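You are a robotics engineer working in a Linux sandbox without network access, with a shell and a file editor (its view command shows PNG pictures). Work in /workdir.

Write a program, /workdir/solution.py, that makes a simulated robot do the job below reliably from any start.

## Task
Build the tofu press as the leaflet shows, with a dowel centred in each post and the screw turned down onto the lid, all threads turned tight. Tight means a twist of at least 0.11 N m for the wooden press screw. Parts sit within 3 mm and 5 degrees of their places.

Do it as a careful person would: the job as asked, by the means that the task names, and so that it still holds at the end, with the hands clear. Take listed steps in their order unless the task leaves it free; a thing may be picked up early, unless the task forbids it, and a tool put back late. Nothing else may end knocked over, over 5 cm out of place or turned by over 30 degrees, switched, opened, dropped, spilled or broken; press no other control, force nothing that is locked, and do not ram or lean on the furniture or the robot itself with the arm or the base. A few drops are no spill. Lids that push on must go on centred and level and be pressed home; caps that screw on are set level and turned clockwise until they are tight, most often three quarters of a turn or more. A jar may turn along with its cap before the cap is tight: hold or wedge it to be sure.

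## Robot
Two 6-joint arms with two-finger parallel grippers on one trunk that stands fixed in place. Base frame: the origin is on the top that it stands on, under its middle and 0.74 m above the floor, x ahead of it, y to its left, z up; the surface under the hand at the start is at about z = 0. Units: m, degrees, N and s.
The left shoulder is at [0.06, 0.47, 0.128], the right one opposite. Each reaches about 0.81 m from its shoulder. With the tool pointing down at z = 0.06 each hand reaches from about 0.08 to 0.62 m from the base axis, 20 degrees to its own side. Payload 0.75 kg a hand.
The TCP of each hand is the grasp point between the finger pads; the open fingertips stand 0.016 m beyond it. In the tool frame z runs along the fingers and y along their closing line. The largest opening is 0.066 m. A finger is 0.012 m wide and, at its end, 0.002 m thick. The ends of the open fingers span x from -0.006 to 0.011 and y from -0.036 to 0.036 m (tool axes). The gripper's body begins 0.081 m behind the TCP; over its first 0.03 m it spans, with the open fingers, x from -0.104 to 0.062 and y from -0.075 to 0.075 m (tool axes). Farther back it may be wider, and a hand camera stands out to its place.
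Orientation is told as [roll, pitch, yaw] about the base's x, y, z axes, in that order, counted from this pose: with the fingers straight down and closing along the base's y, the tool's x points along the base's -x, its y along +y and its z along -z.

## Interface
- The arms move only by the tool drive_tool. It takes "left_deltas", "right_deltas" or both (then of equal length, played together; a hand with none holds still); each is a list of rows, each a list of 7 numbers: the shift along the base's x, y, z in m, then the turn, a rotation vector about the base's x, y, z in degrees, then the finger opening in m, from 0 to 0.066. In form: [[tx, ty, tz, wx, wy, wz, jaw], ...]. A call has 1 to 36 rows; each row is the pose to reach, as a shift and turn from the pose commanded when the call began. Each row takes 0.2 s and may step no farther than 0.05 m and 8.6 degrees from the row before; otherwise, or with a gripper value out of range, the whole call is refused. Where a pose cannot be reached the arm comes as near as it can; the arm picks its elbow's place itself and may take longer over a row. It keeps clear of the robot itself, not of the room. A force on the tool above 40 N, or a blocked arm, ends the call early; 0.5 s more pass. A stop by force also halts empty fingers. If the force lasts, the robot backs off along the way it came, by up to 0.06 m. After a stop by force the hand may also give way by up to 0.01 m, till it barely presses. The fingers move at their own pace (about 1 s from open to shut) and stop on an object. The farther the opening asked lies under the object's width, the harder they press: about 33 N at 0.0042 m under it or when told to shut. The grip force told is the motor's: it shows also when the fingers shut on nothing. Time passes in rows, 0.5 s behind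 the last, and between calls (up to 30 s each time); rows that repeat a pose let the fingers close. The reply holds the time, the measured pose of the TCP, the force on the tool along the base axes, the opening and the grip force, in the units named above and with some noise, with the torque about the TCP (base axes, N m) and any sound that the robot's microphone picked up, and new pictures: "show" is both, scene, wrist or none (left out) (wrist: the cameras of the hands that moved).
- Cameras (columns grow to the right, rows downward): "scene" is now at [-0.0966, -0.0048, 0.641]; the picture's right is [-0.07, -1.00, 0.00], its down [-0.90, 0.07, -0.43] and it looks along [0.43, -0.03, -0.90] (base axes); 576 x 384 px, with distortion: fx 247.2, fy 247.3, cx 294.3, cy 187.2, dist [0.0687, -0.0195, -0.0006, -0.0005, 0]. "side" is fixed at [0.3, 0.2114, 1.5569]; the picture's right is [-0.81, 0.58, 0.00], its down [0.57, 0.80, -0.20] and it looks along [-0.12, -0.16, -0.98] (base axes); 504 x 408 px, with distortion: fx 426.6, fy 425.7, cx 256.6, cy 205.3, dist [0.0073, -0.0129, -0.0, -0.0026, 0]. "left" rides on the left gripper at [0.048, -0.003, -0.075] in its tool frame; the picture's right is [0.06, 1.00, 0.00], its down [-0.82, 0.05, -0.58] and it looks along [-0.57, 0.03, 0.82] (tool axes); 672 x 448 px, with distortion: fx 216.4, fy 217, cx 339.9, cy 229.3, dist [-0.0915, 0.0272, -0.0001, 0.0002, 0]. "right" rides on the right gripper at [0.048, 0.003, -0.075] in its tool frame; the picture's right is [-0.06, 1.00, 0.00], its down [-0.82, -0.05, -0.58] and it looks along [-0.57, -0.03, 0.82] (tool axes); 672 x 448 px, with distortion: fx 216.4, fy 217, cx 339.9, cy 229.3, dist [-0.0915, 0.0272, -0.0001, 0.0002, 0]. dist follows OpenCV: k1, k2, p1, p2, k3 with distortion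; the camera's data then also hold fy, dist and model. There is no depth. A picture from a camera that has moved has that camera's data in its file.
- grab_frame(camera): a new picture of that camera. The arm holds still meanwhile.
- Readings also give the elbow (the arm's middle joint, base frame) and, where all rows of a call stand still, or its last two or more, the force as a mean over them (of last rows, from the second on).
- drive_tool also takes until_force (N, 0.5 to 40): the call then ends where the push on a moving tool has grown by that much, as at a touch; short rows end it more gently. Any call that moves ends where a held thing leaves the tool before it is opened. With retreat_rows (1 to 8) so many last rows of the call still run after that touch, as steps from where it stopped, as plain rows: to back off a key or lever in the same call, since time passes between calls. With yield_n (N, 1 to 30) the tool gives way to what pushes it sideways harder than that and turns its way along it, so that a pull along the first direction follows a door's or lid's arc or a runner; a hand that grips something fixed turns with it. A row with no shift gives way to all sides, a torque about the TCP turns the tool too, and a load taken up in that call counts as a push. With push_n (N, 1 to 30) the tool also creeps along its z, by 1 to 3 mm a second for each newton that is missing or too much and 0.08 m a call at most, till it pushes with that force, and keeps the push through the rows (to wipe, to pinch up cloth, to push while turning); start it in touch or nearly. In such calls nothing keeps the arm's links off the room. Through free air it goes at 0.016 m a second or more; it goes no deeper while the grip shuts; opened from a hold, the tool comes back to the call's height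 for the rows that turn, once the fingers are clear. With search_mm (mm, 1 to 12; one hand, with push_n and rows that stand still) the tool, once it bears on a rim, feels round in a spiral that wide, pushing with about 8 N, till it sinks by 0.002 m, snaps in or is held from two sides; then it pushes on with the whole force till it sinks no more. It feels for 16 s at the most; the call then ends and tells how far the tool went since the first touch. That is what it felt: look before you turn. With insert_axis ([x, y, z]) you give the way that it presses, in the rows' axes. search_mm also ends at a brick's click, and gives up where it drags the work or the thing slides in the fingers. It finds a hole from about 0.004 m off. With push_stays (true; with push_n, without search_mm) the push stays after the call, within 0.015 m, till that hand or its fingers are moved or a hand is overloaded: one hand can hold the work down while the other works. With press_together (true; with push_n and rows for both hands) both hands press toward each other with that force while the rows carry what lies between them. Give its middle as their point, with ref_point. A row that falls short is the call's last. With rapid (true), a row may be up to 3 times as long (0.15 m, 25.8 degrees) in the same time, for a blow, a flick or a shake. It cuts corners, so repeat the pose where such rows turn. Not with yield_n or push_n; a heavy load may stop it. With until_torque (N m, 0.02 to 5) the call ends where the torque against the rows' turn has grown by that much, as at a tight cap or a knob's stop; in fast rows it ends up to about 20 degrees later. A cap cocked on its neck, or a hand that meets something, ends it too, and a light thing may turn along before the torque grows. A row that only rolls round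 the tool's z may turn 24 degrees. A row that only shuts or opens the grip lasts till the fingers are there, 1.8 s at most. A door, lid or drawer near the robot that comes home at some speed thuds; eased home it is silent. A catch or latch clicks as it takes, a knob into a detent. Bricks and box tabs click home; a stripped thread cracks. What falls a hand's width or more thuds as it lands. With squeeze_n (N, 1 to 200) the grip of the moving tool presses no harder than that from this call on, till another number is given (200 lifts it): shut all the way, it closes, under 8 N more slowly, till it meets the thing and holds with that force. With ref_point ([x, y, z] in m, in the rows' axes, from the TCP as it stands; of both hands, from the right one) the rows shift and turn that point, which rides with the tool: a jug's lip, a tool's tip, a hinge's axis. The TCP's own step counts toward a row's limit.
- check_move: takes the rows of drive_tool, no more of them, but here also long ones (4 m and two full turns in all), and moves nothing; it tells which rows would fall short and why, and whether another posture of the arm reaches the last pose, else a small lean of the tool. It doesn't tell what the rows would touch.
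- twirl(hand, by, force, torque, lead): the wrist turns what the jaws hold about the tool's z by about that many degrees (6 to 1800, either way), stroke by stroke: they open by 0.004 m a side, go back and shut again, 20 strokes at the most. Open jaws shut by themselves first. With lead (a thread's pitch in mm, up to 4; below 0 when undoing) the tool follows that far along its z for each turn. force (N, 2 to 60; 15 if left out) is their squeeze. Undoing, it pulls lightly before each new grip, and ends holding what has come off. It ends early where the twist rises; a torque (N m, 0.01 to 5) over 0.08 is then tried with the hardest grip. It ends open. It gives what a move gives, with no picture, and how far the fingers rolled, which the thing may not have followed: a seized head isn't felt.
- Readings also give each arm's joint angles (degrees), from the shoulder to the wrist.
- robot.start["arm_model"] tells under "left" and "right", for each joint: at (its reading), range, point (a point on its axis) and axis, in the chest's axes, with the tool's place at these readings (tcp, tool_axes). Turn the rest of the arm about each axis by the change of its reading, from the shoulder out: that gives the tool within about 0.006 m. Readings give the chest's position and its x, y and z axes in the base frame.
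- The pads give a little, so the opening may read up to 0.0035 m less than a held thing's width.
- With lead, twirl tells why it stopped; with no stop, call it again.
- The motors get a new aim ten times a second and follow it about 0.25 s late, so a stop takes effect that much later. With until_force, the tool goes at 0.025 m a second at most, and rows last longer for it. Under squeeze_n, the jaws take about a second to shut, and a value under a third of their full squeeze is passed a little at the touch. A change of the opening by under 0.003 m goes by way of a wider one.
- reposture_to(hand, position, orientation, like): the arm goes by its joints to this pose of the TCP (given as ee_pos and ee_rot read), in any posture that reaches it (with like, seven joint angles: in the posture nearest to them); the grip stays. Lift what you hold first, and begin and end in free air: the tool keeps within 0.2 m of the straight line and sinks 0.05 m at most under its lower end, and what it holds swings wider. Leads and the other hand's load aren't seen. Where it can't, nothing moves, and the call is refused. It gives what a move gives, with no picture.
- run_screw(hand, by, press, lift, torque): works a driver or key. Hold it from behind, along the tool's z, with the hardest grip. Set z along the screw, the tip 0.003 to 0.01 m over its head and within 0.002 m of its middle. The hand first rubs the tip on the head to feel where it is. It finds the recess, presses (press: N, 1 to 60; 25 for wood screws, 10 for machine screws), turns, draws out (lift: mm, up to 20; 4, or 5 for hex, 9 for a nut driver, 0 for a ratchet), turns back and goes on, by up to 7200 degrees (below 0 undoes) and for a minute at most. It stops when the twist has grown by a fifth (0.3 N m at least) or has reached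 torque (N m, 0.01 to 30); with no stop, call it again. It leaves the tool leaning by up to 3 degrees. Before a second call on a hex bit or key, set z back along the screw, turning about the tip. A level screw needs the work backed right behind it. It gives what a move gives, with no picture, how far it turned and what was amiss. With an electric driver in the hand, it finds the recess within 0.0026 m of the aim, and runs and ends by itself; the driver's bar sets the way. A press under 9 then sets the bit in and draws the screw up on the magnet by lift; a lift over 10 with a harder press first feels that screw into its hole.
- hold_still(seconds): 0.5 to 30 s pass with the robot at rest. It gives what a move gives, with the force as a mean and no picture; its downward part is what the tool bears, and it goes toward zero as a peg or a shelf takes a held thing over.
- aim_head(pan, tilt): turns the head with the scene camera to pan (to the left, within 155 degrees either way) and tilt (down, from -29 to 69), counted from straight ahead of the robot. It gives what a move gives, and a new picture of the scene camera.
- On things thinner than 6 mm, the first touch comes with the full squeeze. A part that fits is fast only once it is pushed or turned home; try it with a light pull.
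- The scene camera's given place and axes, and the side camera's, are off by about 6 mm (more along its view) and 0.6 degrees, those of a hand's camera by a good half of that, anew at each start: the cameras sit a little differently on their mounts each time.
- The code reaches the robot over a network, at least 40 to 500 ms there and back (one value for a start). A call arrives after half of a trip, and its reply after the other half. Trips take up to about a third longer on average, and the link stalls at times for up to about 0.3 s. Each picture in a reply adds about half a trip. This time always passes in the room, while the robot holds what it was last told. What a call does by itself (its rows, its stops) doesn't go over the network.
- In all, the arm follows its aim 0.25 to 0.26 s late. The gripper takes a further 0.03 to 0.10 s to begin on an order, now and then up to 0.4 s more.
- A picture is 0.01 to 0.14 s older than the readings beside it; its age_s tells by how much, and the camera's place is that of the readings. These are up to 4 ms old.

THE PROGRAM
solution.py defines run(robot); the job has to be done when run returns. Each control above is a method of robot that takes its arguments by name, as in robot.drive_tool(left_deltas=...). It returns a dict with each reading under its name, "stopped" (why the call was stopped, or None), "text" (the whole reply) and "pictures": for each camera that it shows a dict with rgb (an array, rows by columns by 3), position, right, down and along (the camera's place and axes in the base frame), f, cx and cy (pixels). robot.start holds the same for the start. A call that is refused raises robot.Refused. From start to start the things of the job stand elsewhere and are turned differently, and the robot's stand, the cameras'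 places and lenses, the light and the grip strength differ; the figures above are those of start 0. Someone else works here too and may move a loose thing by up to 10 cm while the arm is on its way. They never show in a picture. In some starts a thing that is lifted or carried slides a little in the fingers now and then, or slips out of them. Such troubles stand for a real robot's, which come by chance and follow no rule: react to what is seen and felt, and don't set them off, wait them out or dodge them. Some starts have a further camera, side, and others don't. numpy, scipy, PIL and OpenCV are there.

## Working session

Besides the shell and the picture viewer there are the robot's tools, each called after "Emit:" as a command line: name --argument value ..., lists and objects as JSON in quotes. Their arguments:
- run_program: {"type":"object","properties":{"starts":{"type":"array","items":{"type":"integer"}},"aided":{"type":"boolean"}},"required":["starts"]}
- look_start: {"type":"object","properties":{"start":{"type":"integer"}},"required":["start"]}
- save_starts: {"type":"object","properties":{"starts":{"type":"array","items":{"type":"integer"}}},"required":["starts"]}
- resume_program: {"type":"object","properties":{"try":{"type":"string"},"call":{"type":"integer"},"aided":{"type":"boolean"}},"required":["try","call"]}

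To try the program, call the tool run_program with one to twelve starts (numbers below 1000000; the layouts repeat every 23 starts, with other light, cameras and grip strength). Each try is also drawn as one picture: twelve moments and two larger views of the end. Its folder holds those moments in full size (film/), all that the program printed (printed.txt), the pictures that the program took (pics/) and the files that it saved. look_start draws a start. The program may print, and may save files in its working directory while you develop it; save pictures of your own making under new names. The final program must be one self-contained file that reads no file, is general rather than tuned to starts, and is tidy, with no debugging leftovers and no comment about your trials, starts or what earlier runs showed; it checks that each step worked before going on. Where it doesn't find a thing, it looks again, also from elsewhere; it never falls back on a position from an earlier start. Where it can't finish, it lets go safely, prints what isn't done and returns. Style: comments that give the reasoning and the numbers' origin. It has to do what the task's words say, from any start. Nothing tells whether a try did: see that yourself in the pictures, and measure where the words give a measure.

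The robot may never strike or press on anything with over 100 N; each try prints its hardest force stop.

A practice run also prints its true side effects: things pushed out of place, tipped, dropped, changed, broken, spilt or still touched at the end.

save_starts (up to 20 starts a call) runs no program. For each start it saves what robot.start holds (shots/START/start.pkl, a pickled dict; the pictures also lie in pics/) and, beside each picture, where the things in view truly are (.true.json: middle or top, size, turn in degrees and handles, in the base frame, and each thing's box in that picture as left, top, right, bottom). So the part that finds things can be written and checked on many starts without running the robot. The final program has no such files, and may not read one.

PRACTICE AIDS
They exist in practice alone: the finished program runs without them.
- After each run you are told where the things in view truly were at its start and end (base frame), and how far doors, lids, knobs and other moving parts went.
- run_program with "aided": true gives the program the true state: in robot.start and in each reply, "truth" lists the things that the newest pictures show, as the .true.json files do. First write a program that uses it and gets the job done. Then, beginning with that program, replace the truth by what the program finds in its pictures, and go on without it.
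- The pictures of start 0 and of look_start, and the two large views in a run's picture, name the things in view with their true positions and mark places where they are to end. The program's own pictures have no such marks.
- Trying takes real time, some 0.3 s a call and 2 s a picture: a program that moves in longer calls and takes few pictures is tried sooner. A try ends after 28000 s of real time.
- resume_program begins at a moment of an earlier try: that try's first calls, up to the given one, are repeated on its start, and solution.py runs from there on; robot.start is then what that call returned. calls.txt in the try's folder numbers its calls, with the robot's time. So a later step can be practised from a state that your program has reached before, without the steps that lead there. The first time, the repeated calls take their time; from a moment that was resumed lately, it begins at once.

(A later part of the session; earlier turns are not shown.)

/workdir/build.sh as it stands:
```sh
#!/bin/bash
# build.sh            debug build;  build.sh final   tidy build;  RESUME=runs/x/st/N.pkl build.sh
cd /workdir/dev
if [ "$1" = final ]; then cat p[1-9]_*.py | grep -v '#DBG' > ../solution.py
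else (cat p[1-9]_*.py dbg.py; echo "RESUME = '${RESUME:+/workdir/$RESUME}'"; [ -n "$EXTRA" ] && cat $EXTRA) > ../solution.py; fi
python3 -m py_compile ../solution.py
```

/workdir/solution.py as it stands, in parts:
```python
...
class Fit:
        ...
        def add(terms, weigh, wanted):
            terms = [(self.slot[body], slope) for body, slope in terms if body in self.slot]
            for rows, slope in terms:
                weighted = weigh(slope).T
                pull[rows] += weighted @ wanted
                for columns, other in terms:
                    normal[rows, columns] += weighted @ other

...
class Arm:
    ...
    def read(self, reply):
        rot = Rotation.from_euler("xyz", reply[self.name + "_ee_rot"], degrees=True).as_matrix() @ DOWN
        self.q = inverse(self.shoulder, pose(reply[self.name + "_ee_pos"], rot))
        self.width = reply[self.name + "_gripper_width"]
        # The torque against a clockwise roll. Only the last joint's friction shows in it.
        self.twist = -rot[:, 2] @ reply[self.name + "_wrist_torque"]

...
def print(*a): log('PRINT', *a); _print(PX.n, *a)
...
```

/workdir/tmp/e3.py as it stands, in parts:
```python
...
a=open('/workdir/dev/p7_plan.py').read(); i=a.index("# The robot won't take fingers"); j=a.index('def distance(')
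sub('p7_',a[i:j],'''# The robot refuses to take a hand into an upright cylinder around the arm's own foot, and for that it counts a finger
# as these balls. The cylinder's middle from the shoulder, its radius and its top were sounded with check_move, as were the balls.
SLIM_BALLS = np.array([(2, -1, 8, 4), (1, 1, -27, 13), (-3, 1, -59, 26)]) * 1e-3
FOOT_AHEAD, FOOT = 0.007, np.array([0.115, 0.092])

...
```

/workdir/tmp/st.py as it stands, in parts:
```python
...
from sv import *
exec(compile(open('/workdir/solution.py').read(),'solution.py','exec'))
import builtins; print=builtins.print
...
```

```bash
cd /workdir; cat dev/p4_arm.py; sed -n 1,30p dev/p1_geom.py
```

```text
# ---------------------------------------------------------------- the arms

# Link lengths and the bend of the upper arm, worked out from robot.start["arm_model"].
UPPER, FORE, WRIST, CRANK = 0.30594, 0.3, 0.1997, math.atan2(0.06, 0.3)
FLANGE = np.array([[0, 0, 1.0], [0, 1, 0], [-1, 0, 0]])
DOWN = np.diag([-1.0, 1, -1])
# The joint ranges, less room for the friction lead; the wrist stays bent, away from its singular pose.
LOWEST = np.array([-150, -75, 28, -150, 12, -168]) * DEG
HIGHEST = np.array([150, 65, 168, 150, 121, 168]) * DEG
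OPEN = 0.066


def spin(axis, angles):
    """Rotation matrices about one of the base's axes, for an array of angles."""
    K, angles = skew(axis), np.asarray(angles)[..., None, None]
    return np.eye(3) + np.sin(angles) * K + (1 - np.cos(angles)) * (K @ K)


def forward(shoulder, q):
    """The tool's pose, the elbow and the wrist for joint angles (any leading dimensions)."""
    waist = spin(Z, q[..., 0])
    elbow = shoulder + UPPER * (waist @ spin(Y, q[..., 1] + CRANK))[..., 2]
    fore = waist @ spin(Y, q[..., 1] + q[..., 2] - math.pi / 2)
    wrist = elbow + FORE * fore[..., 0]
    T = np.zeros(q.shape[:-1] + (4, 4))
    T[..., :3, :3] = fore @ spin(X, q[..., 3]) @ spin(Y, q[..., 4]) @ spin(X, q[..., 5]) @ FLANGE
    T[..., :3, 3], T[..., 3, 3] = wrist + WRIST * T[..., :3, 2], 1
    return T, elbow, wrist


def inverse(shoulder, T):
    """The joint angles, elbow up. Beyond reach the arm comes out straight, which is outside the range above."""
    w = T[..., :3, 3] - WRIST * T[..., :3, 2] - shoulder
    d = np.linalg.norm(w, axis=-1)
    rise = np.arccos(np.clip((UPPER ** 2 + d * d - FORE ** 2) / (2 * UPPER * d), -1, 1))
    bend = np.arccos(np.clip((d * d - UPPER ** 2 - FORE ** 2) / (2 * UPPER * FORE), -1, 1))
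    waist = np.arctan2(w[..., 1], w[..., 0])
    lean = np.arctan2(np.hypot(w[..., 0], w[..., 1]), w[..., 2]) - rise - CRANK
    fore = spin(Z, waist) @ spin(Y, lean + bend + CRANK - math.pi / 2)
    M = np.swapaxes(fore, -1, -2) @ T[..., :3, :3] @ FLANGE.T
    return np.stack([waist, lean, bend + CRANK, np.arctan2(M[..., 1, 0], -M[..., 2, 0]),
                     np.arccos(np.clip(M[..., 0, 0], -1, 1)), np.arctan2(M[..., 0, 1], M[..., 0, 2])], -1)


def leeway(q):
    """How far the joint that is nearest to the end of its range is from it."""
    return np.minimum(q - LOWEST, HIGHEST - q).min(-1)


def moments(q):
    """The weight's moments about the joints in N m, with about 0.9 kg each in upper arm, forearm and hand."""
    q = q * [0, 1, 1, 1, 1, 1]
    T, elbow, wrist = forward(np.zeros(3), q)
    hand = 0.09 * T[..., :3, 2]
    fore = (wrist - elbow) / FORE
    twist = np.cross(hand, -Z)
    about_elbow = 1.5 * (wrist - elbow)[..., 0] + hand[..., 0]
    pitch_axis = np.cross(fore, hand) / (np.linalg.norm(np.cross(fore, hand), axis=-1, keepdims=True) + 1e-9)
    return 9 * np.stack([0 * about_elbow, about_elbow + 2.5 * elbow[..., 0], about_elbow, (twist * fore).sum(-1),
                         (twist * pitch_axis).sum(-1), 0 * about_elbow], -1)


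# How far the joints are from their readings: a fixed offset (degrees) and a sag (degrees per N m of weight).
OFFSET_SPREAD = np.array([1, 0.8, 0.8, 2.5, 2, 2.5]) * DEG
USUAL_SAG = np.array([0, -0.05, -0.02, -0.15, -0.2, 0]) * DEG
SAG_SPREAD = np.array([0.001, 0.06, 0.15, 0.4, 0.5, 0.001]) * DEG


class Numbers:
    """Six numbers that a fit may change, together with what is believed of them beforehand."""

    def __init__(self, usual, deviations):
        self.body, self.usual, self.values, self.weight = self, usual, usual.copy(), np.diag(1 / deviations ** 2)

    def nudge(self, change):
        self.values = self.values + change

    def miss(self):
        return self.values - self.usual, [(self, np.eye(6))]


class Trouble(Exception):
    """Something didn't go as planned."""


def eased(count):
    """Fractions of a move for its rows: it starts and ends at half speed, so the joints don't overshoot."""
    speeds = np.ones(count + 2)
    speeds[[0, -1]], speeds[-2] = 0.4, 0.7
    return np.cumsum(speeds) / speeds.sum()


def between(A, B, fractions):
    twist = gap(B, A)
    return np.array([nudged(A, twist * f) for f in fractions])


class Arm:
    """One arm. Joint angles are the ones read at the motors; poses are where the tool truly is, as far as known."""

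    # Friction holds each joint this far behind its command, whichever way it goes (measured, degrees).
    LAG = np.array([0.1, 0.35, 0.35, 0.18, 0.25, 0.25]) * DEG
    # Weight makes a joint rest this far below its command, per N m.
    DROOP = 0.13 * DEG

    def __init__(self, robot, name):
        self.robot, self.name, self.side = robot, name, 1 if name == "left" else -1
        self.shoulder = np.array([0.0598, 0.47 * self.side, 0.1281])
        self.offsets, self.sag = Numbers(np.zeros(6), OFFSET_SPREAD), Numbers(USUAL_SAG, SAG_SPREAD)
        self.jaw, self.held, self.grasp, self.view = OPEN, None, None, None
        self.white, self.bias, self.shyness = np.zeros(2), np.zeros(6), 0.0
        self.read(robot.start)
        self.command = self.aim = self.q
        self.mount = inv(forward(self.shoulder, self.q)[0]) @ View(robot.start["pictures"][name]).T

    def read(self, reply):
        rot = Rotation.from_euler("xyz", reply[self.name + "_ee_rot"], degrees=True).as_matrix() @ DOWN
        self.q = inverse(self.shoulder, pose(reply[self.name + "_ee_pos"], rot))
        self.width = reply[self.name + "_gripper_width"]
        # The torque against a clockwise roll. Only the last joint's friction shows in it.
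        self.twist = -rot[:, 2] @ reply[self.name + "_wrist_torque"]

    def true_joints(self, q):
        return q + self.offsets.values + self.sag.values * moments(q)

    def tool_at(self, q):
        return forward(self.shoulder, self.true_joints(q))[0]

    @property
    def tool(self):
        return self.tool_at(self.q)

    def joints_for(self, T):
        wanted = inverse(self.shoulder, T) - self.offsets.values
        return wanted - self.sag.values * moments(wanted - self.sag.values * moments(wanted))

    def look(self):
        self.view = HandView(self, self.robot.grab_frame(camera=self.name)["pictures"][self.name])
        return self.view

    def send(self, commands, **stops):
        """Drives through commanded joint angles, one row each, or more where a step is longer than a row may be."""
        rows = [self.command]
        for command in commands:
            last = rows[-1]
            step = gap(forward(self.shoulder, command)[0], forward(self.shoulder, last)[0])
            count = math.ceil(max(norm(step[:3]) / 0.044, norm(step[3:]) / (7.4 * DEG), 1))
            rows += [last + (command - last) * (k + 1) / count for k in range(count)]
        # 22 rows can't add up to half a turn, beyond which a rotation vector would flip.
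        for first in range(1, len(rows), 22):
            start, poses = forward(self.shoulder, self.command)[0], forward(self.shoulder, np.array(rows[first:first + 22]))[0]
            deltas = [[*(gap(T, start) / [1, 1, 1, DEG, DEG, DEG]).tolist(), float(self.jaw)] for T in poses]
            reply = self.robot.drive_tool(**{self.name + "_deltas": deltas}, **stops)
            self.read(reply)
            self.command = rows[first + len(poses) - 1]
            if reply["stopped"] or "out of reach" in reply["text"]:
                # The robot then takes where the tool is for its command.
                self.command = self.aim = self.q
                # Refused near its own foot, the arm keeps a little farther from it from now on.
                self.shyness = min(self.shyness + 0.004 * ("robot's body" in reply["text"]), 0.008)
                raise Trouble(f"the {self.name} hand stopped: {reply['stopped'] or 'out of reach'}")

    def follow(self, path, pressing=False, **stops):
        """Moves along joint angles, leading each joint by as much as its weight and friction hold it back.

        While pressing, the path goes on from where the last one aimed, not from where the work holds the hand.
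        """
        before, commands = self.aim if pressing else self.q, []
        lead = self.command - before + self.DROOP * moments(before)
        for q, load in zip(path, moments(path)):
            band = self.LAG + [0, 0.045 * DEG, 0, 0, 0, 0] * np.abs(load)
            way, most = np.sign(q - before) * (np.abs(q - before) > 0.03 * DEG), 1.3 * band + 0.25 * DEG
            # A joint that is already pulled harder keeps its lead, so that repeated tries add up.
            lead = np.where(way == 0, np.clip(lead, -most, most), way * np.clip(way * lead, 0.85 * band, most))
            before = np.where(way == 0, before, q)
            commands.append(q - self.DROOP * load + lead)
        self.aim = path[-1]
        self.send(commands, **stops)

    def path_to(self, T, pace=0.012, start=None):
        """Joint angles along a straight line, `pace` metres (and a degree for each 3 mm of that) apart."""
        start = self.tool if start is None else start
        twist = gap(T, start)
        count = int(max(norm(twist[:3]), norm(twist[3:]) * 0.17) / pace)
        return self.joints_for(between(start, T, eased(count) if count else [1.0]))

    def line(self, T, pace=0.012, pressing=False):
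        path = self.path_to(T, pace, self.tool_at(self.aim) if pressing else None)
        if leeway(path).min() < -4 * DEG or np.abs(np.diff(np.vstack([self.q, path]), axis=0)).max() > 25 * DEG:
            raise Trouble(f"the {self.name} arm can't go straight to where it should")
        self.follow(path, pressing)

    def home_in(self, T):
        """Goes to a pose again and again, since friction leaves each move a millimetre or two off."""
        for k in range(4):
            self.line(T, 0.006)
            miss = gap(T, self.tool)
            log("   home", mm(miss))  #DBG
            if norm(miss[:3]) + 0.05 * norm(miss[3:]) < 0.001 + 0.0003 * k:
                break

    def wind(self, by, pace, pitch, **stops):
        """Rolls the upright hand clockwise by `pace` a row, sinking along a thread's pitch."""
        start, angles = self.tool_at(self.aim), np.linspace(0, by, 1 + math.ceil(by / pace))[1:]
        poses = [shifted(start, -pitch * angle / (2 * math.pi) * Z) @ pose(rot=angle * Z) for angle in angles]
        if poses:
            self.follow(self.joints_for(np.array(poses)), True, **stops)

    def wound_back(self, poses):
        """Which of the poses leaves the last joint the most room to roll clockwise."""
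        return int(np.argmin((self.joints_for(np.array(poses))[:, 5] - LOWEST[5] - 4 * DEG) % (2 * math.pi)))

    def swing(self, corners):
        """Goes by the joints through a few postures."""
        path, last = [], self.q
        for q in corners:
            poses = self.tool_at(np.linspace(last, q, 8))
            steps = np.array([gap(B, A) for A, B in zip(poses, poses[1:])])
            count = np.maximum(np.linalg.norm(steps[:, :3], axis=1) / 0.034, np.linalg.norm(steps[:, 3:], axis=1) / (6 * DEG))
            path += list(last + (q - last) * eased(math.ceil(count.sum()))[:, None])
            last = q
        self.follow(np.array(path))

    def relax(self):
        """Takes the load off the joints, so that the hand doesn't jump when it lets go."""
        self.aim = self.q
        self.send([self.q - self.DROOP * moments(self.q)])

    def grip(self, opening):
        self.jaw = min(opening, OPEN)
        self.send([self.command] * 2)

    def resync(self):
        """Rows count from the commanded pose, which no reading tells; going to the pose just read makes it known."""
        T = forward(self.shoulder, self.q)[0]
        angles = Rotation.from_matrix(T[:3, :3] @ DOWN).as_euler("xyz", degrees=True)
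        self.command = self.aim = self.q
        try:
            self.read(self.robot.reposture_to(hand=self.name, position=T[:3, 3].tolist(), orientation=angles.tolist()))
        except self.robot.Refused:
            self.command = self.q - self.DROOP * moments(self.q)
import copy
import itertools
import math

import cv2
import numpy as np
from scipy import ndimage
from scipy.spatial import cKDTree
from scipy.spatial.transform import Rotation

cv2.setNumThreads(1)
DEG = math.pi / 180
X, Y, Z = np.eye(3)


# ---------------------------------------------------------------- poses
# A pose is a 4 x 4 matrix; a twist is [shift, rotation vector] in m and rad.

def turn(vector):
    return cv2.Rodrigues(np.asarray(vector, float))[0]


def turn_of(matrix):
    return Rotation.from_matrix(matrix).as_rotvec()


def pose(place=(0, 0, 0), rot=(0, 0, 0)):
    """A pose from a place and either a rotation vector or a rotation matrix."""
    out = np.eye(4)
    out[:3, :3] = turn(rot) if np.ndim(rot) == 1 else rot
```

```bash
cd /workdir; ./build.sh final; cat > tmp/lint.py <<'E'
import ast,re,collections
src=open('/workdir/solution.py').read(); tree=ast.parse(src)
for f in ast.walk(tree):
    if isinstance(f,ast.FunctionDef):
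        st=collections.Counter(); ld=set()
        for n in ast.walk(f):
            if isinstance(n,ast.Name): (ld.add(n.id) if isinstance(n.ctx,ast.Load) else st.update([n.id]))
        args=[a.arg for a in f.args.args+f.args.kwonlyargs]
        un=[v for v in list(st)+args if v not in ld and v not in('_','self')]
        if un: print('unused in',f.name,un)
words=collections.Counter(re.findall(r'\w+',re.sub(r'#.*','',src)))
for n in ast.walk(tree):
    if isinstance(n,(ast.FunctionDef,ast.ClassDef)) and words[n.name]<2 and not n.name.startswith('__'): print('never used',n.name)
for n in tree.body:
    if isinstance(n,ast.Assign):
        for t in ast.walk(n.targets[0]):
            if isinstance(t,ast.Name) and words[t.id]<2: print('const unused',t.id)
al={n.attr for n in ast.walk(tree) if isinstance(n,ast.Attribute) and isinstance(n.ctx,ast.Load)}
print('attrs never read',{n.attr for n in ast.walk(tree) if isinstance(n,ast.Attribute) and isinstance(n.ctx,ast.Store)}-al)
import builtins
defined={n.id for n in ast.walk(tree) if isinstance(n,ast.Name) and not isinstance(n.ctx,ast.Load)}|{n.name for n in ast.walk(tree) if isinstance(n,(ast.FunctionDef,ast.ClassDef,ast.ExceptHandler))}|{n.arg for n in ast.walk(tree) if isinstance(n,ast.arg)}|{(a.asname or a.name) for n in ast.walk(tree) if isinstance(n,(ast.Import,ast.ImportFrom)) for a in n.names}|set(dir(builtins))
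print('undefined',{n.id for n in ast.walk(tree) if isinstance(n,ast.Name)}-defined)
L=src.splitlines(); print(len(L),'lines; long:',[(i+1,len(l)) for i,l in enumerate(L) if len(l)>120].__len__(),max(map(len,L)))
E
python3 tmp/lint.py; sed -n 30,200p dev/p1_geom.py
```

```text
unused in spot ['before']
unused in see_grip ['quality']
never used rays
attrs never read {'rim'}
undefined set()
2468 lines; long: 54 138
    out[:3, :3] = turn(rot) if np.ndim(rot) == 1 else rot
    out[:3, 3] = place
    return out


def inv(T):
    return pose(-T[:3, :3].T @ T[:3, 3], T[:3, :3].T)


def apply(T, points):
    return np.asarray(points, float) @ T[:3, :3].T + T[:3, 3]


def shifted(T, shift):
    return pose(T[:3, 3] + shift, T[:3, :3])


def nudged(T, twist):
    """T shifted, and turned about its own origin, along the outer frame's axes."""
    return pose(T[:3, 3] + twist[:3], turn(twist[3:]) @ T[:3, :3])


def gap(A, B):
    """The twist that nudges B onto A."""
    return np.r_[A[:3, 3] - B[:3, 3], turn_of(A[:3, :3] @ B[:3, :3].T)]


def skew(v):
    return np.array([[0, -v[2], v[1]], [v[2], 0, -v[0]], [-v[1], v[0], 0]])


def norm(v):
    return float(np.linalg.norm(v))


def unit(v):
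    return np.asarray(v, float) / (norm(v) + 1e-12)


def yaw_of(T):
    return math.atan2(T[1, 0], T[0, 0])


def spread(mm, degrees):
    """Six standard deviations from millimetres and degrees (one value or three each)."""
    return np.r_[np.broadcast_to(mm, 3) * 1e-3, np.broadcast_to(degrees, 3) * DEG]


# ---------------------------------------------------------------- shapes

def rectangle(half_u, half_v, u=0.0, v=0.0):
    return [(u - half_u, v - half_v), (u + half_u, v - half_v), (u + half_u, v + half_v), (u - half_u, v + half_v)]


def circle(radius, u=0.0, v=0.0, corners=20):
    return [(u + radius * math.cos(a), v + radius * math.sin(a)) for a in np.arange(corners) * 2 * math.pi / corners]


def mirrored(half):
    """A closed outline from its right half, given from bottom to top."""
    return list(half) + [(-u, v) for u, v in half[::-1]]


class Shape:
    """A part as the cameras see it (points on its edges) and as a solid (boxes). Given in mm, kept in m."""

    SPACING = 3.5
    # How far a round part stands out from its boxes, in m.
    ROUND = 0.0
    PLANES = {"z": np.eye(3), "y": np.array([X, Z, -Y]), "x": np.array([Y, Z, X])}

    def __init__(self):
        self.lines, self.solids = [], []

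    def outline(self, corners, axis, level, side, hole=False):
        """The rim of a face that looks along +axis or -axis (side); the corners run anticlockwise."""
        frame = self.PLANES[axis]
        for a, b in zip(corners, corners[1:] + corners[:1]):
            out = unit([b[1] - a[1], a[0] - b[0], 0]) * (-1 if hole else 1)
            face = np.array([0, 0, side]) @ frame
            self.lines.append((np.r_[a, level] @ frame, np.r_[b, level] @ frame, face,
                               face if hole else out @ frame, False))

    def walls(self, corners, axis, low, high, hole=False, smooth=False):
        """The upright edges of a prism. On a round one only those that make its silhouette count."""
        frame = self.PLANES[axis]
        for a, b, c in zip(corners[-1:] + corners[:-1], corners, corners[1:] + corners[:1]):
            n1, n2 = (unit([q[1] - p[1], p[0] - q[0], 0]) @ frame * (-1 if hole else 1) for p, q in ((a, b), (b, c)))
            self.lines.append((np.r_[b, low] @ frame, np.r_[b, high] @ frame, n1, n2, smooth or n1 @ n2 > 0.9))

    def prism(self, corners, axis, low, high, smooth=False):
        self.outline(corners, axis, high, 1)
        self.outline(corners, axis, low, -1)
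        self.walls(corners, axis, low, high, smooth=smooth)

    def bevel(self, corners, low, high, scale):
        """A bevel along z up to a smaller top. Its lower rim is too blunt to show, but in the silhouette."""
        for a, b in zip(corners, np.roll(corners, -1, 0)):
            out = unit([b[1] - a[1], a[0] - b[0], 0])
            slope = unit(out * (high - low) + Z * (1 - scale) * norm(a))
            self.lines += [(np.r_[a, low], np.r_[b, low], out, slope, True),
                           (np.r_[a * scale, high], np.r_[b * scale, high], Z, slope, False)]

    def box(self, x, y, z, colour):
        self.solids.append((x, y, z, colour))

    def finish(self, *stances):
        """Stances are the turns from upright, in degrees about x and y, in which the part can also lie."""
        self.stances = [np.array([*tip, 0]) * DEG for tip in ((0, 0),) + stances]
        rows = []
        for a, b, n1, n2, smooth in self.lines:
            count = max(1, round(norm(b - a) / self.SPACING))
            rows += [np.r_[(a + (b - a) * (k + 0.5) / count) * 1e-3, unit(b - a), n1, n2, smooth] for k in range(count)]
        rows = np.array(rows)
        self.points, self.tangents, self.normal_a, self.normal_b = (rows[:, k:k + 3] for k in (0, 3, 6, 9))
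        self.smooth, self.size = rows[:, 12] > 0, np.abs(self.points).max(0)
        spans = np.array([s[:3] for s in self.solids], float) * 1e-3
        self.centres, self.halves = spans.mean(2), np.abs(spans[..., 1] - spans[..., 0]) / 2
        # Points on the edges and faces that stand for the part when it is carried past other things.
        faces = [centre + half * spot for centre, half in zip(self.centres, self.halves)
                 for spot in itertools.product(*(np.linspace(-1, 1, 2 + int(h / 0.008)) for h in np.minimum(half, 0.15)))
                 if np.abs(spot).max() == 1]
        skin = np.vstack([self.points, faces])
        self.skin = skin[np.unique(np.rint(skin / 0.009), axis=0, return_index=True)[1]]
        self.low, self.high = (self.centres - self.halves).min(0), (self.centres + self.halves).max(0)
        self.bulk = np.average(self.centres, axis=0, weights=self.halves.prod(1))
        self.colours = np.array([s[3] for s in self.solids])
        return self
```

```bash
cd /workdir; cat dev/p3_fit.py dev/p5_see.py
```

```text
# ---------------------------------------------------------------- fitting shapes to pictures

class Body:
    """Something with a pose that a fit may change: a part, a pair of fingers or a camera."""

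    def __init__(self, T, shape=None):
        self.T, self.shape = T, shape

    def nudge(self, change):
        self.T = nudged(self.T, change)


class View(Body):
    """A picture with its camera; the pose's axes are the picture's right, its down and its line of sight."""

    def __init__(self, picture):
        axes = np.array([picture["right"], picture["down"], picture["along"]], float).T
        super().__init__(pose(picture["position"], Rotation.from_matrix(axes).as_matrix()))
        self.rgb = np.ascontiguousarray(picture["rgb"][..., :3])
        self.focal = np.array([picture["f"], picture.get("fy", picture["f"])], float)
        self.centre = np.array([picture["cx"], picture["cy"]], float)
        self.dist = np.asarray(picture.get("dist", np.zeros(5)), float)
        self.size = np.array(self.rgb.shape[1::-1])
        self.hidden, self.screens = np.zeros(self.rgb.shape[:2], bool), []

    def project(self, points, slopes=False):
        """Pixels of points in the room and whether they are in the picture; also d(pixel)/d(point) if asked."""
        local = (points - self.T[:3, 3]) @ self.T[:3, :3]
        depth = np.maximum(local[..., 2], 1e-3)
        x, y = local[..., 0] / depth, local[..., 1] / depth
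        k1, k2, p1, p2, k3 = self.dist
        # The lens polynomial folds back far outside the picture, so it is held constant there.
        r2 = np.minimum(x * x + y * y, 4.0 if k2 > 0 else 2.2)
        gain = 1 + r2 * (k1 + r2 * (k2 + r2 * k3))
        pixels = np.stack([x * gain + 2 * p1 * x * y + p2 * (r2 + 2 * x * x),
                           y * gain + 2 * p2 * x * y + p1 * (r2 + 2 * y * y)], -1) * self.focal + self.centre
        inside = (local[..., 2] > 0.015) & (pixels > 3).all(-1) & (pixels < self.size - 4).all(-1)
        if not slopes:
            return pixels, inside
        rise = 2 * (k1 + 2 * k2 * r2)
        a, b, c = gain + rise * x * x, rise * x * y, gain + rise * y * y
        slope = np.stack([np.stack([a, b, -a * x - b * y], -1), np.stack([b, c, -b * x - c * y], -1)], -2)
        return pixels, inside, slope * self.focal[:, None] / depth[..., None, None] @ self.T[:3, :3].T

    def rays(self, pixels):
        matrix = np.array([[self.focal[0], 0, self.centre[0]], [0, self.focal[1], self.centre[1]], [0, 0, 1]])
        flat = cv2.undistortPoints(np.asarray(pixels, float).reshape(-1, 1, 2), matrix, self.dist)[:, 0]
        return np.c_[flat, np.ones(len(flat))] @ self.T[:3, :3].T

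    def at(self, layer, pixels):
        """A per-pixel layer read at the nearest pixels."""
        u, v = (np.clip(pixels[..., k] + 0.5, 0, self.size[k] - 1).astype(int) for k in (0, 1))
        return layer[v, u]

    def sees(self, points, owner, bodies, margin=0.0012):
        """Which of the owner's points are in the picture with no other solid before them."""
        pixels, seen = self.project(points)
        seen &= ~self.at(self.hidden, pixels)
        for body in [*bodies, *self.screens]:
            index = np.flatnonzero(seen)
            if len(index):
                seen[index] = ~blocked(self.T[:3, 3], points[index], body, -0.0004 if body is owner else margin)
        return seen


def blocked(eye, points, body, margin):
    """Which lines from the eye to the points pass through the body's boxes, grown by the margin."""
    start = (apply(inv(body.T), eye) - body.shape.centres).astype(np.float32)
    way = ((points - eye) @ body.T[:3, :3]).astype(np.float32)
    half = (body.shape.halves + margin).astype(np.float32)
    enter, leave = 0.0, 1.0
    for k in range(3):
        rate = 1 / (way[:, k, None] + 1e-9)
        t1, t2 = (-half[:, k] - start[:, k]) * rate, (half[:, k] - start[:, k]) * rate
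        enter, leave = np.maximum(enter, np.minimum(t1, t2)), np.minimum(leave, np.maximum(t1, t2))
    return (enter < leave).any(1)


class Edges:
    """A body's edge points that one view should show, with the steps in colour found across each of them."""

    def __init__(self, view, body, bodies, reach):
        self.view, self.body = view, body
        shape, R = body.shape, body.T[:3, :3]
        sight = apply(inv(body.T), view.T[:3, 3]) - shape.points
        sight /= np.linalg.norm(sight, axis=1, keepdims=True)
        a, b = (sight * shape.normal_a).sum(1), (sight * shape.normal_b).sum(1)
        rim = a * b < 0
        index = np.flatnonzero(np.where(shape.smooth, rim, np.maximum(a, b) > 0.03))
        index = index[view.sees(apply(body.T, shape.points[index]), body, bodies)]
        pixels, _, slope = view.project(apply(body.T, shape.points[index]), True)
        along = (slope @ (shape.tangents[index] @ R.T)[..., None])[..., 0]
        length = np.linalg.norm(along, axis=1)
        along /= length[:, None] + 1e-9
        self.index, self.pixels, self.rim = index, pixels, rim[index]
        self.normals = along[:, ::-1] * [1, -1]
        # Points closer than 3 px share their pixels and count for less.
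        self.share = np.minimum(length * shape.SPACING * 1e-3 / 3, 1)
        if len(index) == 0:
            self.offsets = self.strength = np.zeros((0, 1))
            return
        steps = np.arange(-reach - 2, reach + 3)
        grid = (pixels[:, None] + steps[:, None] * self.normals[:, None]).astype(np.float32)
        profile = sum(cv2.remap(view.rgb, grid + (k * along[:, None]).astype(np.float32), None, cv2.INTER_LINEAR,
                                borderMode=cv2.BORDER_REPLICATE).astype(np.float32) for k in (-1.5, -0.5, 0.5, 1.5)) / 4
        step = (profile[:, 2:] - profile[:, :-2]) / 2
        grey = step.mean(2)
        # Grain and shade change mostly the brightness, so a change of hue weighs more.
        size = np.sqrt(grey ** 2 + 2 * ((step - grey[..., None]) ** 2).sum(2))
        left, mid, right = size[:, :-2], size[:, 1:-1], size[:, 2:]
        peak = (mid > left) & (mid >= right) & ~view.at(view.hidden, grid[:, 2:-2])
        self.offsets = steps[2:-2] + np.clip((left - right) / (2 * (left - 2 * mid + right) - 1e-6), -0.5, 0.5)
        # A step of 5 % of the brightness per pixel is a sure edge; grain and noise stay under half of that.
        contrast = mid / (profile[:, 2:-2].mean(2) + 30) / 0.05
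        self.strength = peak * contrast ** 3 / (1 + contrast ** 3)

    def match(self, blur):
        """Each point's distance in pixels to the steps near it, its weight, and the distance's slope in the room."""
        points = apply(self.body.T, self.body.shape.points[self.index])
        pixels, _, slope = self.view.project(points, True)
        apart = self.offsets - ((pixels - self.pixels) * self.normals).sum(1)[:, None]
        odds = self.strength * np.exp(-0.5 * (apart / blur) ** 2)
        total = odds.sum(1)
        return ((odds * apart).sum(1) / (total + 1e-9), self.share * total / (total + 0.15),
                (self.normals[:, None] @ slope)[:, 0], points)

    def information(self, origin):
        """How much these points would tell of a twist about the origin, were they all found to within a pixel."""
        _, _, slope, points = self.match(1)
        slope = np.c_[slope, np.cross(points - origin, slope)]
        return slope.T @ (self.share[:, None] * slope)

    def support(self, blur=0.9):
        """The share of the points that lie on an edge, and how many points there are."""
        count = self.share.sum()
        return (self.match(blur)[1].sum() * 1.15 / count if count else 0.0), count


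class Tie:
    """A belief that a body has the pose T in another's frame (None: the room), with deviations along that frame."""

    def __init__(self, body, parent, T, deviations):
        self.body, self.parent, self.T = body, parent, T
        self.weight = np.diag(1 / deviations ** 2) if np.ndim(deviations) == 1 else np.linalg.inv(deviations)

    def miss(self):
        frame = np.eye(4) if self.parent is None else self.parent.T
        own = np.kron(np.eye(2), frame[:3, :3].T)
        other = -own
        other[:3, 3:] = frame[:3, :3].T @ skew(self.body.T[:3, 3] - frame[:3, 3])
        return gap(inv(frame) @ self.body.T, self.T), [(self.body, own), (self.parent, other)]


class Fit:
    """Moves the tied bodies and cameras until the bodies' edges lie on the pictures' edges (Gauss-Newton).

    The search across each edge narrows from round to round; `others` only hide things.
    """

    def __init__(self, views, bodies, ties, others=(), reaches=(8, 4, 2)):
        self.ties, self.free = ties, list(dict.fromkeys(tie.body for tie in ties))
        self.slot = {body: slice(6 * k, 6 * k + 6) for k, body in enumerate(self.free)}
        solids = list(bodies) + list(others)
        for reach in reaches:
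            self.edges = [Edges(view, body, solids, reach) for view in views for body in bodies
                          if view in self.slot or body in self.slot]
            self.edges = [edges for edges in self.edges if len(edges.index)]
            for blur in reach * np.array([0.6, 0.45, 0.35, 0.35]):
                self.step(max(blur, 0.8))

    def step(self, blur):
        size = 6 * len(self.free)
        normal, pull = np.zeros((size, size)), np.zeros(size)

        def add(terms, weigh, wanted):
            terms = [(self.slot[body], slope) for body, slope in terms if body in self.slot]
            for rows, slope in terms:
                weighted = weigh(slope).T
                pull[rows] += weighted @ wanted
                for columns, other in terms:
                    normal[rows, columns] += weighted @ other

        for edges in self.edges:
            apart, weight, slope, points = edges.match(blur)
            # Neighbouring points err alike, hence a deviation well above a single step's.
            weight = weight[:, None] / (0.6 + 0.5 * blur) ** 2
            add([(body, sign * np.c_[slope, np.cross(points - body.T[:3, 3], slope)])
                 for body, sign in ((edges.body, 1), (edges.view, -1))], lambda s: weight * s, apart)
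        for tie in self.ties:
            miss, terms = tie.miss()
            add(terms, lambda s: tie.weight @ s, -miss)
        self.covariance = np.linalg.inv(normal)
        change = self.covariance @ pull
        for body in self.free:
            body.nudge(change[self.slot[body]])

    def support(self, body=None, view=None):
        pairs = [edges.support() for edges in self.edges if body in (None, edges.body) and view in (None, edges.view)]
        count = sum(n for _, n in pairs)
        return sum(share * n for share, n in pairs) / max(count, 1e-9), count

    def weakest(self, body):
        """The support for the body's place along the direction in which it has the least: a part slid along
        its length keeps its long edges on the picture's, but not its ends."""
        found, wanted = 1e-3 * np.eye(3), 1e-3 * np.eye(3)
        for edges in self.edges:
            if body in (None, edges.body):
                _, weight, slope, _ = edges.match(0.9)
                slope /= np.linalg.norm(slope, axis=1, keepdims=True)
                found += 1.15 * slope.T @ (weight[:, None] * slope)
                wanted += slope.T @ (edges.share[:, None] * slope)
        return float(np.linalg.eigvals(np.linalg.solve(wanted, found)).real.min())

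    def quality(self, body=None):
        """From 0 to 1: how well a body's edges lie on the pictures', marked down where only few are in sight."""
        support, count = self.support(body)
        return (support + self.weakest(body)) / 2 * count / (count + 10) if count else 0.0

    def doubt(self, body, parent=None):
        """The covariance of a body's pose in another's frame."""
        slope = np.zeros((6, len(self.covariance)))
        for each, part in Tie(body, parent, np.eye(4), np.ones(6)).miss()[1]:
            if each in self.slot:
                slope[:, self.slot[each]] = part
        return slope @ self.covariance @ slope.T


# ---------------------------------------------------------------- the hands' cameras

class HandView(View):
    """A picture from a hand, with the joint angles and the opening at which it was taken."""

    def __init__(self, arm, picture):
        super().__init__(picture)
        # Fits of the base from all sides show the lens to differ from its data sheet by this many pixels.
        self.centre += (-0.4, -2.0)
        self.focal -= (1.7, 1.2)
        self.arm, self.q, self.width = arm, arm.q.copy(), arm.width
        self.place()

    def place(self):
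        self.T = self.arm.tool_at(self.q) @ self.arm.mount
        mask = np.zeros(self.hidden.shape, np.uint8)
        for k, hull in itertools.product((-1, 1), FINGER_HULLS):
            corners = (np.array(hull) * 1e-3 + [0, self.width / 2, 0]) * [1, k, 1]
            a, b = np.triu_indices(len(corners), 1)
            points = (corners[a] + np.linspace(0, 1, 12)[:, None, None] * (corners[b] - corners[a])).reshape(-1, 3)
            pixels = self.project(apply(self.T @ inv(self.arm.mount), points))[0]
            cv2.fillConvexPoly(mask, cv2.convexHull(np.clip(pixels, -3000, 3000).astype(np.int32)), 1)
        mask[-8:] = 1
        self.hidden = cv2.dilate(mask, np.ones((7, 7))) > 0


class Link:
    """Ties a hand's camera to where its arm's model puts it. What the model leaves out is about 1 mm and 0.2 degrees."""

    def __init__(self, view, slack=1.0):
        self.body, self.weight = view, np.diag(1 / (slack * spread(1.2, 0.22)) ** 2)

    def miss(self):
        view, arm = self.body, self.body.arm
        joints = arm.true_joints(view.q) + np.vstack([np.zeros(6), 1e-5 * np.eye(6)])
        poses = forward(arm.shoulder, joints)[0] @ arm.mount
        slope = np.array([gap(T, poses[0]) for T in poses[1:]]).T / 1e-5
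        return gap(view.T, poses[0]), [(view, np.eye(6)), (arm.offsets, -slope), (arm.sag, -slope * moments(view.q))]


def find_mount(arm, views):
    """Where the camera sits on its hand, from the fingers' edges in its pictures. Returns how well they fit."""
    bare = []
    for view in views:
        bare.append(copy.copy(view))
        bare[-1].T, bare[-1].hidden = np.eye(4), np.zeros_like(view.hidden)
    shape, told, best = fingers_shape(views[0].width), inv(arm.mount), (0, None)
    # The mount is told to within about 3 mm, which is some 10 px at the fingers, so the fit starts from all sides.
    for shift in sorted(itertools.product((0, -0.004, 0.004), repeat=3), key=norm):
        fingers = Body(shifted(told, shift), shape)
        fit = Fit(bare, [fingers], [Tie(fingers, None, told, spread(3, 0.3))], reaches=(24, 12, 6, 3, 2))
        best = max(best, (fit.support(fingers)[0], fingers.T), key=lambda pair: pair[0])
        if best[0] > 0.94:
            break
    if best[0] > 0.6:
        arm.mount = inv(best[1])
    return best[0]


def chroma(rgb):
    """Two numbers for the hue that don't depend on the brightness: log(red / green) and log(green / blue)."""
    logs = np.log(cv2.GaussianBlur(rgb.astype(np.float32), (0, 0), 0.8) + 4)
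    return logs[..., :2] - logs[..., 1:], logs.max(2)


def table_colour(views):
    """The bare table's hue: blue boards lie to one side of it and wood to the other, so it is the median."""
    spots = np.mgrid[0.1:0.46:0.01, -0.5:0.5:0.01, 0:1].reshape(3, -1).T
    hues = []
    for view in views:
        pixels, seen = view.project(spots)
        hue, light = (view.at(layer, pixels) for layer in chroma(view.rgb))
        seen &= ~view.at(view.hidden, pixels)
        hues.append(hue[seen & (light > np.percentile(light[seen], 90) - 0.7)] if seen.any() else hue[:0])
    return np.median(np.vstack(hues), axis=0)


def base_in_view(view, shape):
    """The base's pose as this one camera sees it, however far its arm is from being calibrated, or None."""
    cell, grid = 0.005, np.mgrid[-0.1:0.7:0.005, -0.4:0.4:0.005, 0.04:0.041].reshape(3, -1).T
    pixels, seen = view.project(grid)
    seen &= ~view.at(view.hidden, pixels)
    hue = view.at(chroma(view.rgb)[0], pixels) - view.arm.white
    wood = (np.where((hue[:, 0] > 0.08) & (hue.sum(1) > 0.2), 1, -1) * seen).reshape(160, 160).astype(np.float32)
    u, v = np.mgrid[-35:36, -35:36] * cell
    guesses = []
    for yaw in np.arange(0, 180, 6) * DEG:
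        c, s = math.cos(yaw), math.sin(yaw)
        beyond = np.maximum(np.abs(c * u + s * v) - 0.13, np.abs(c * v - s * u) - 0.085)
        score = cv2.filter2D(wood, -1, ((beyond < 0) * 2.0 - (beyond < 0.025)).astype(np.float32),
                             borderType=cv2.BORDER_CONSTANT)
        guesses.append((score.max(), pose(grid[score.argmax()] - 0.02 * Z, yaw * Z)))
    for _, guess in sorted(guesses, key=lambda pair: -pair[0])[:3]:
        for reaches in ((16, 8, 4, 2), (8, 4, 2)):
            body = Body(guess, shape)
            support, count = Fit([view], [body], [Tie(body, None, guess, spread(20, 4))], reaches=reaches).support(body)
            if support > 0.78 and count > 150:
                return body.T
    return None


def resting(body, height):
    """The belief that a part stands upright with its middle at this height."""
    return Tie(body, None, pose([*body.T[:2, 3], height], yaw_of(body.T) * Z), spread((30, 30, 0.3), (0.05, 0.05, 10)))


def calibrate(arms, views, base):
    """Finds the base, and each arm's joint offsets and sag, which make all cameras agree on its place.

    Returns the pictures that show the base well; with fewer than two from an arm, that arm is not calibrated.
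    """
    sights = []
    for arm in arms:
        tries = ((base_in_view(view, base.shape), view) for view in views if view.arm is arm)
        sights += itertools.islice((sight for sight in tries if sight[0] is not None), 4)
    if not sights:
        return []
    middle = np.median([T[:3, 3] for T, _ in sights], axis=0)
    base.T = pose([*middle[:2], 0.02], yaw_of(sights[0][0]) * Z)
    good = []
    for T, view in sights:
        T = T @ pose(rot=Z * math.pi * (T[:3, 0] @ base.T[:3, 0] < 0))
        # No camera is more than 8 degrees from its reading; more would be a wrong fit.
        if norm(gap(T, base.T)[3:]) < 14 * DEG and norm(gap(T, base.T)[:3]) < 0.08:
            view.T = base.T @ inv(T) @ view.T
            good.append(view)
    settings = [numbers for arm in arms for numbers in (arm.offsets, arm.sag)]
    Fit(good, [base], settings + [Link(view) for view in good] + [resting(base, 0.02)], reaches=(3, 2))
    for view in views:
        view.place()
    fit = Fit(views, [base], settings + [Link(view) for view in views] + [resting(base, 0.02)], reaches=(6, 3, 2))
    return [view for view in views if fit.support(base, view)[0] > 0.7 and fit.support(base, view)[1] > 80]
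```

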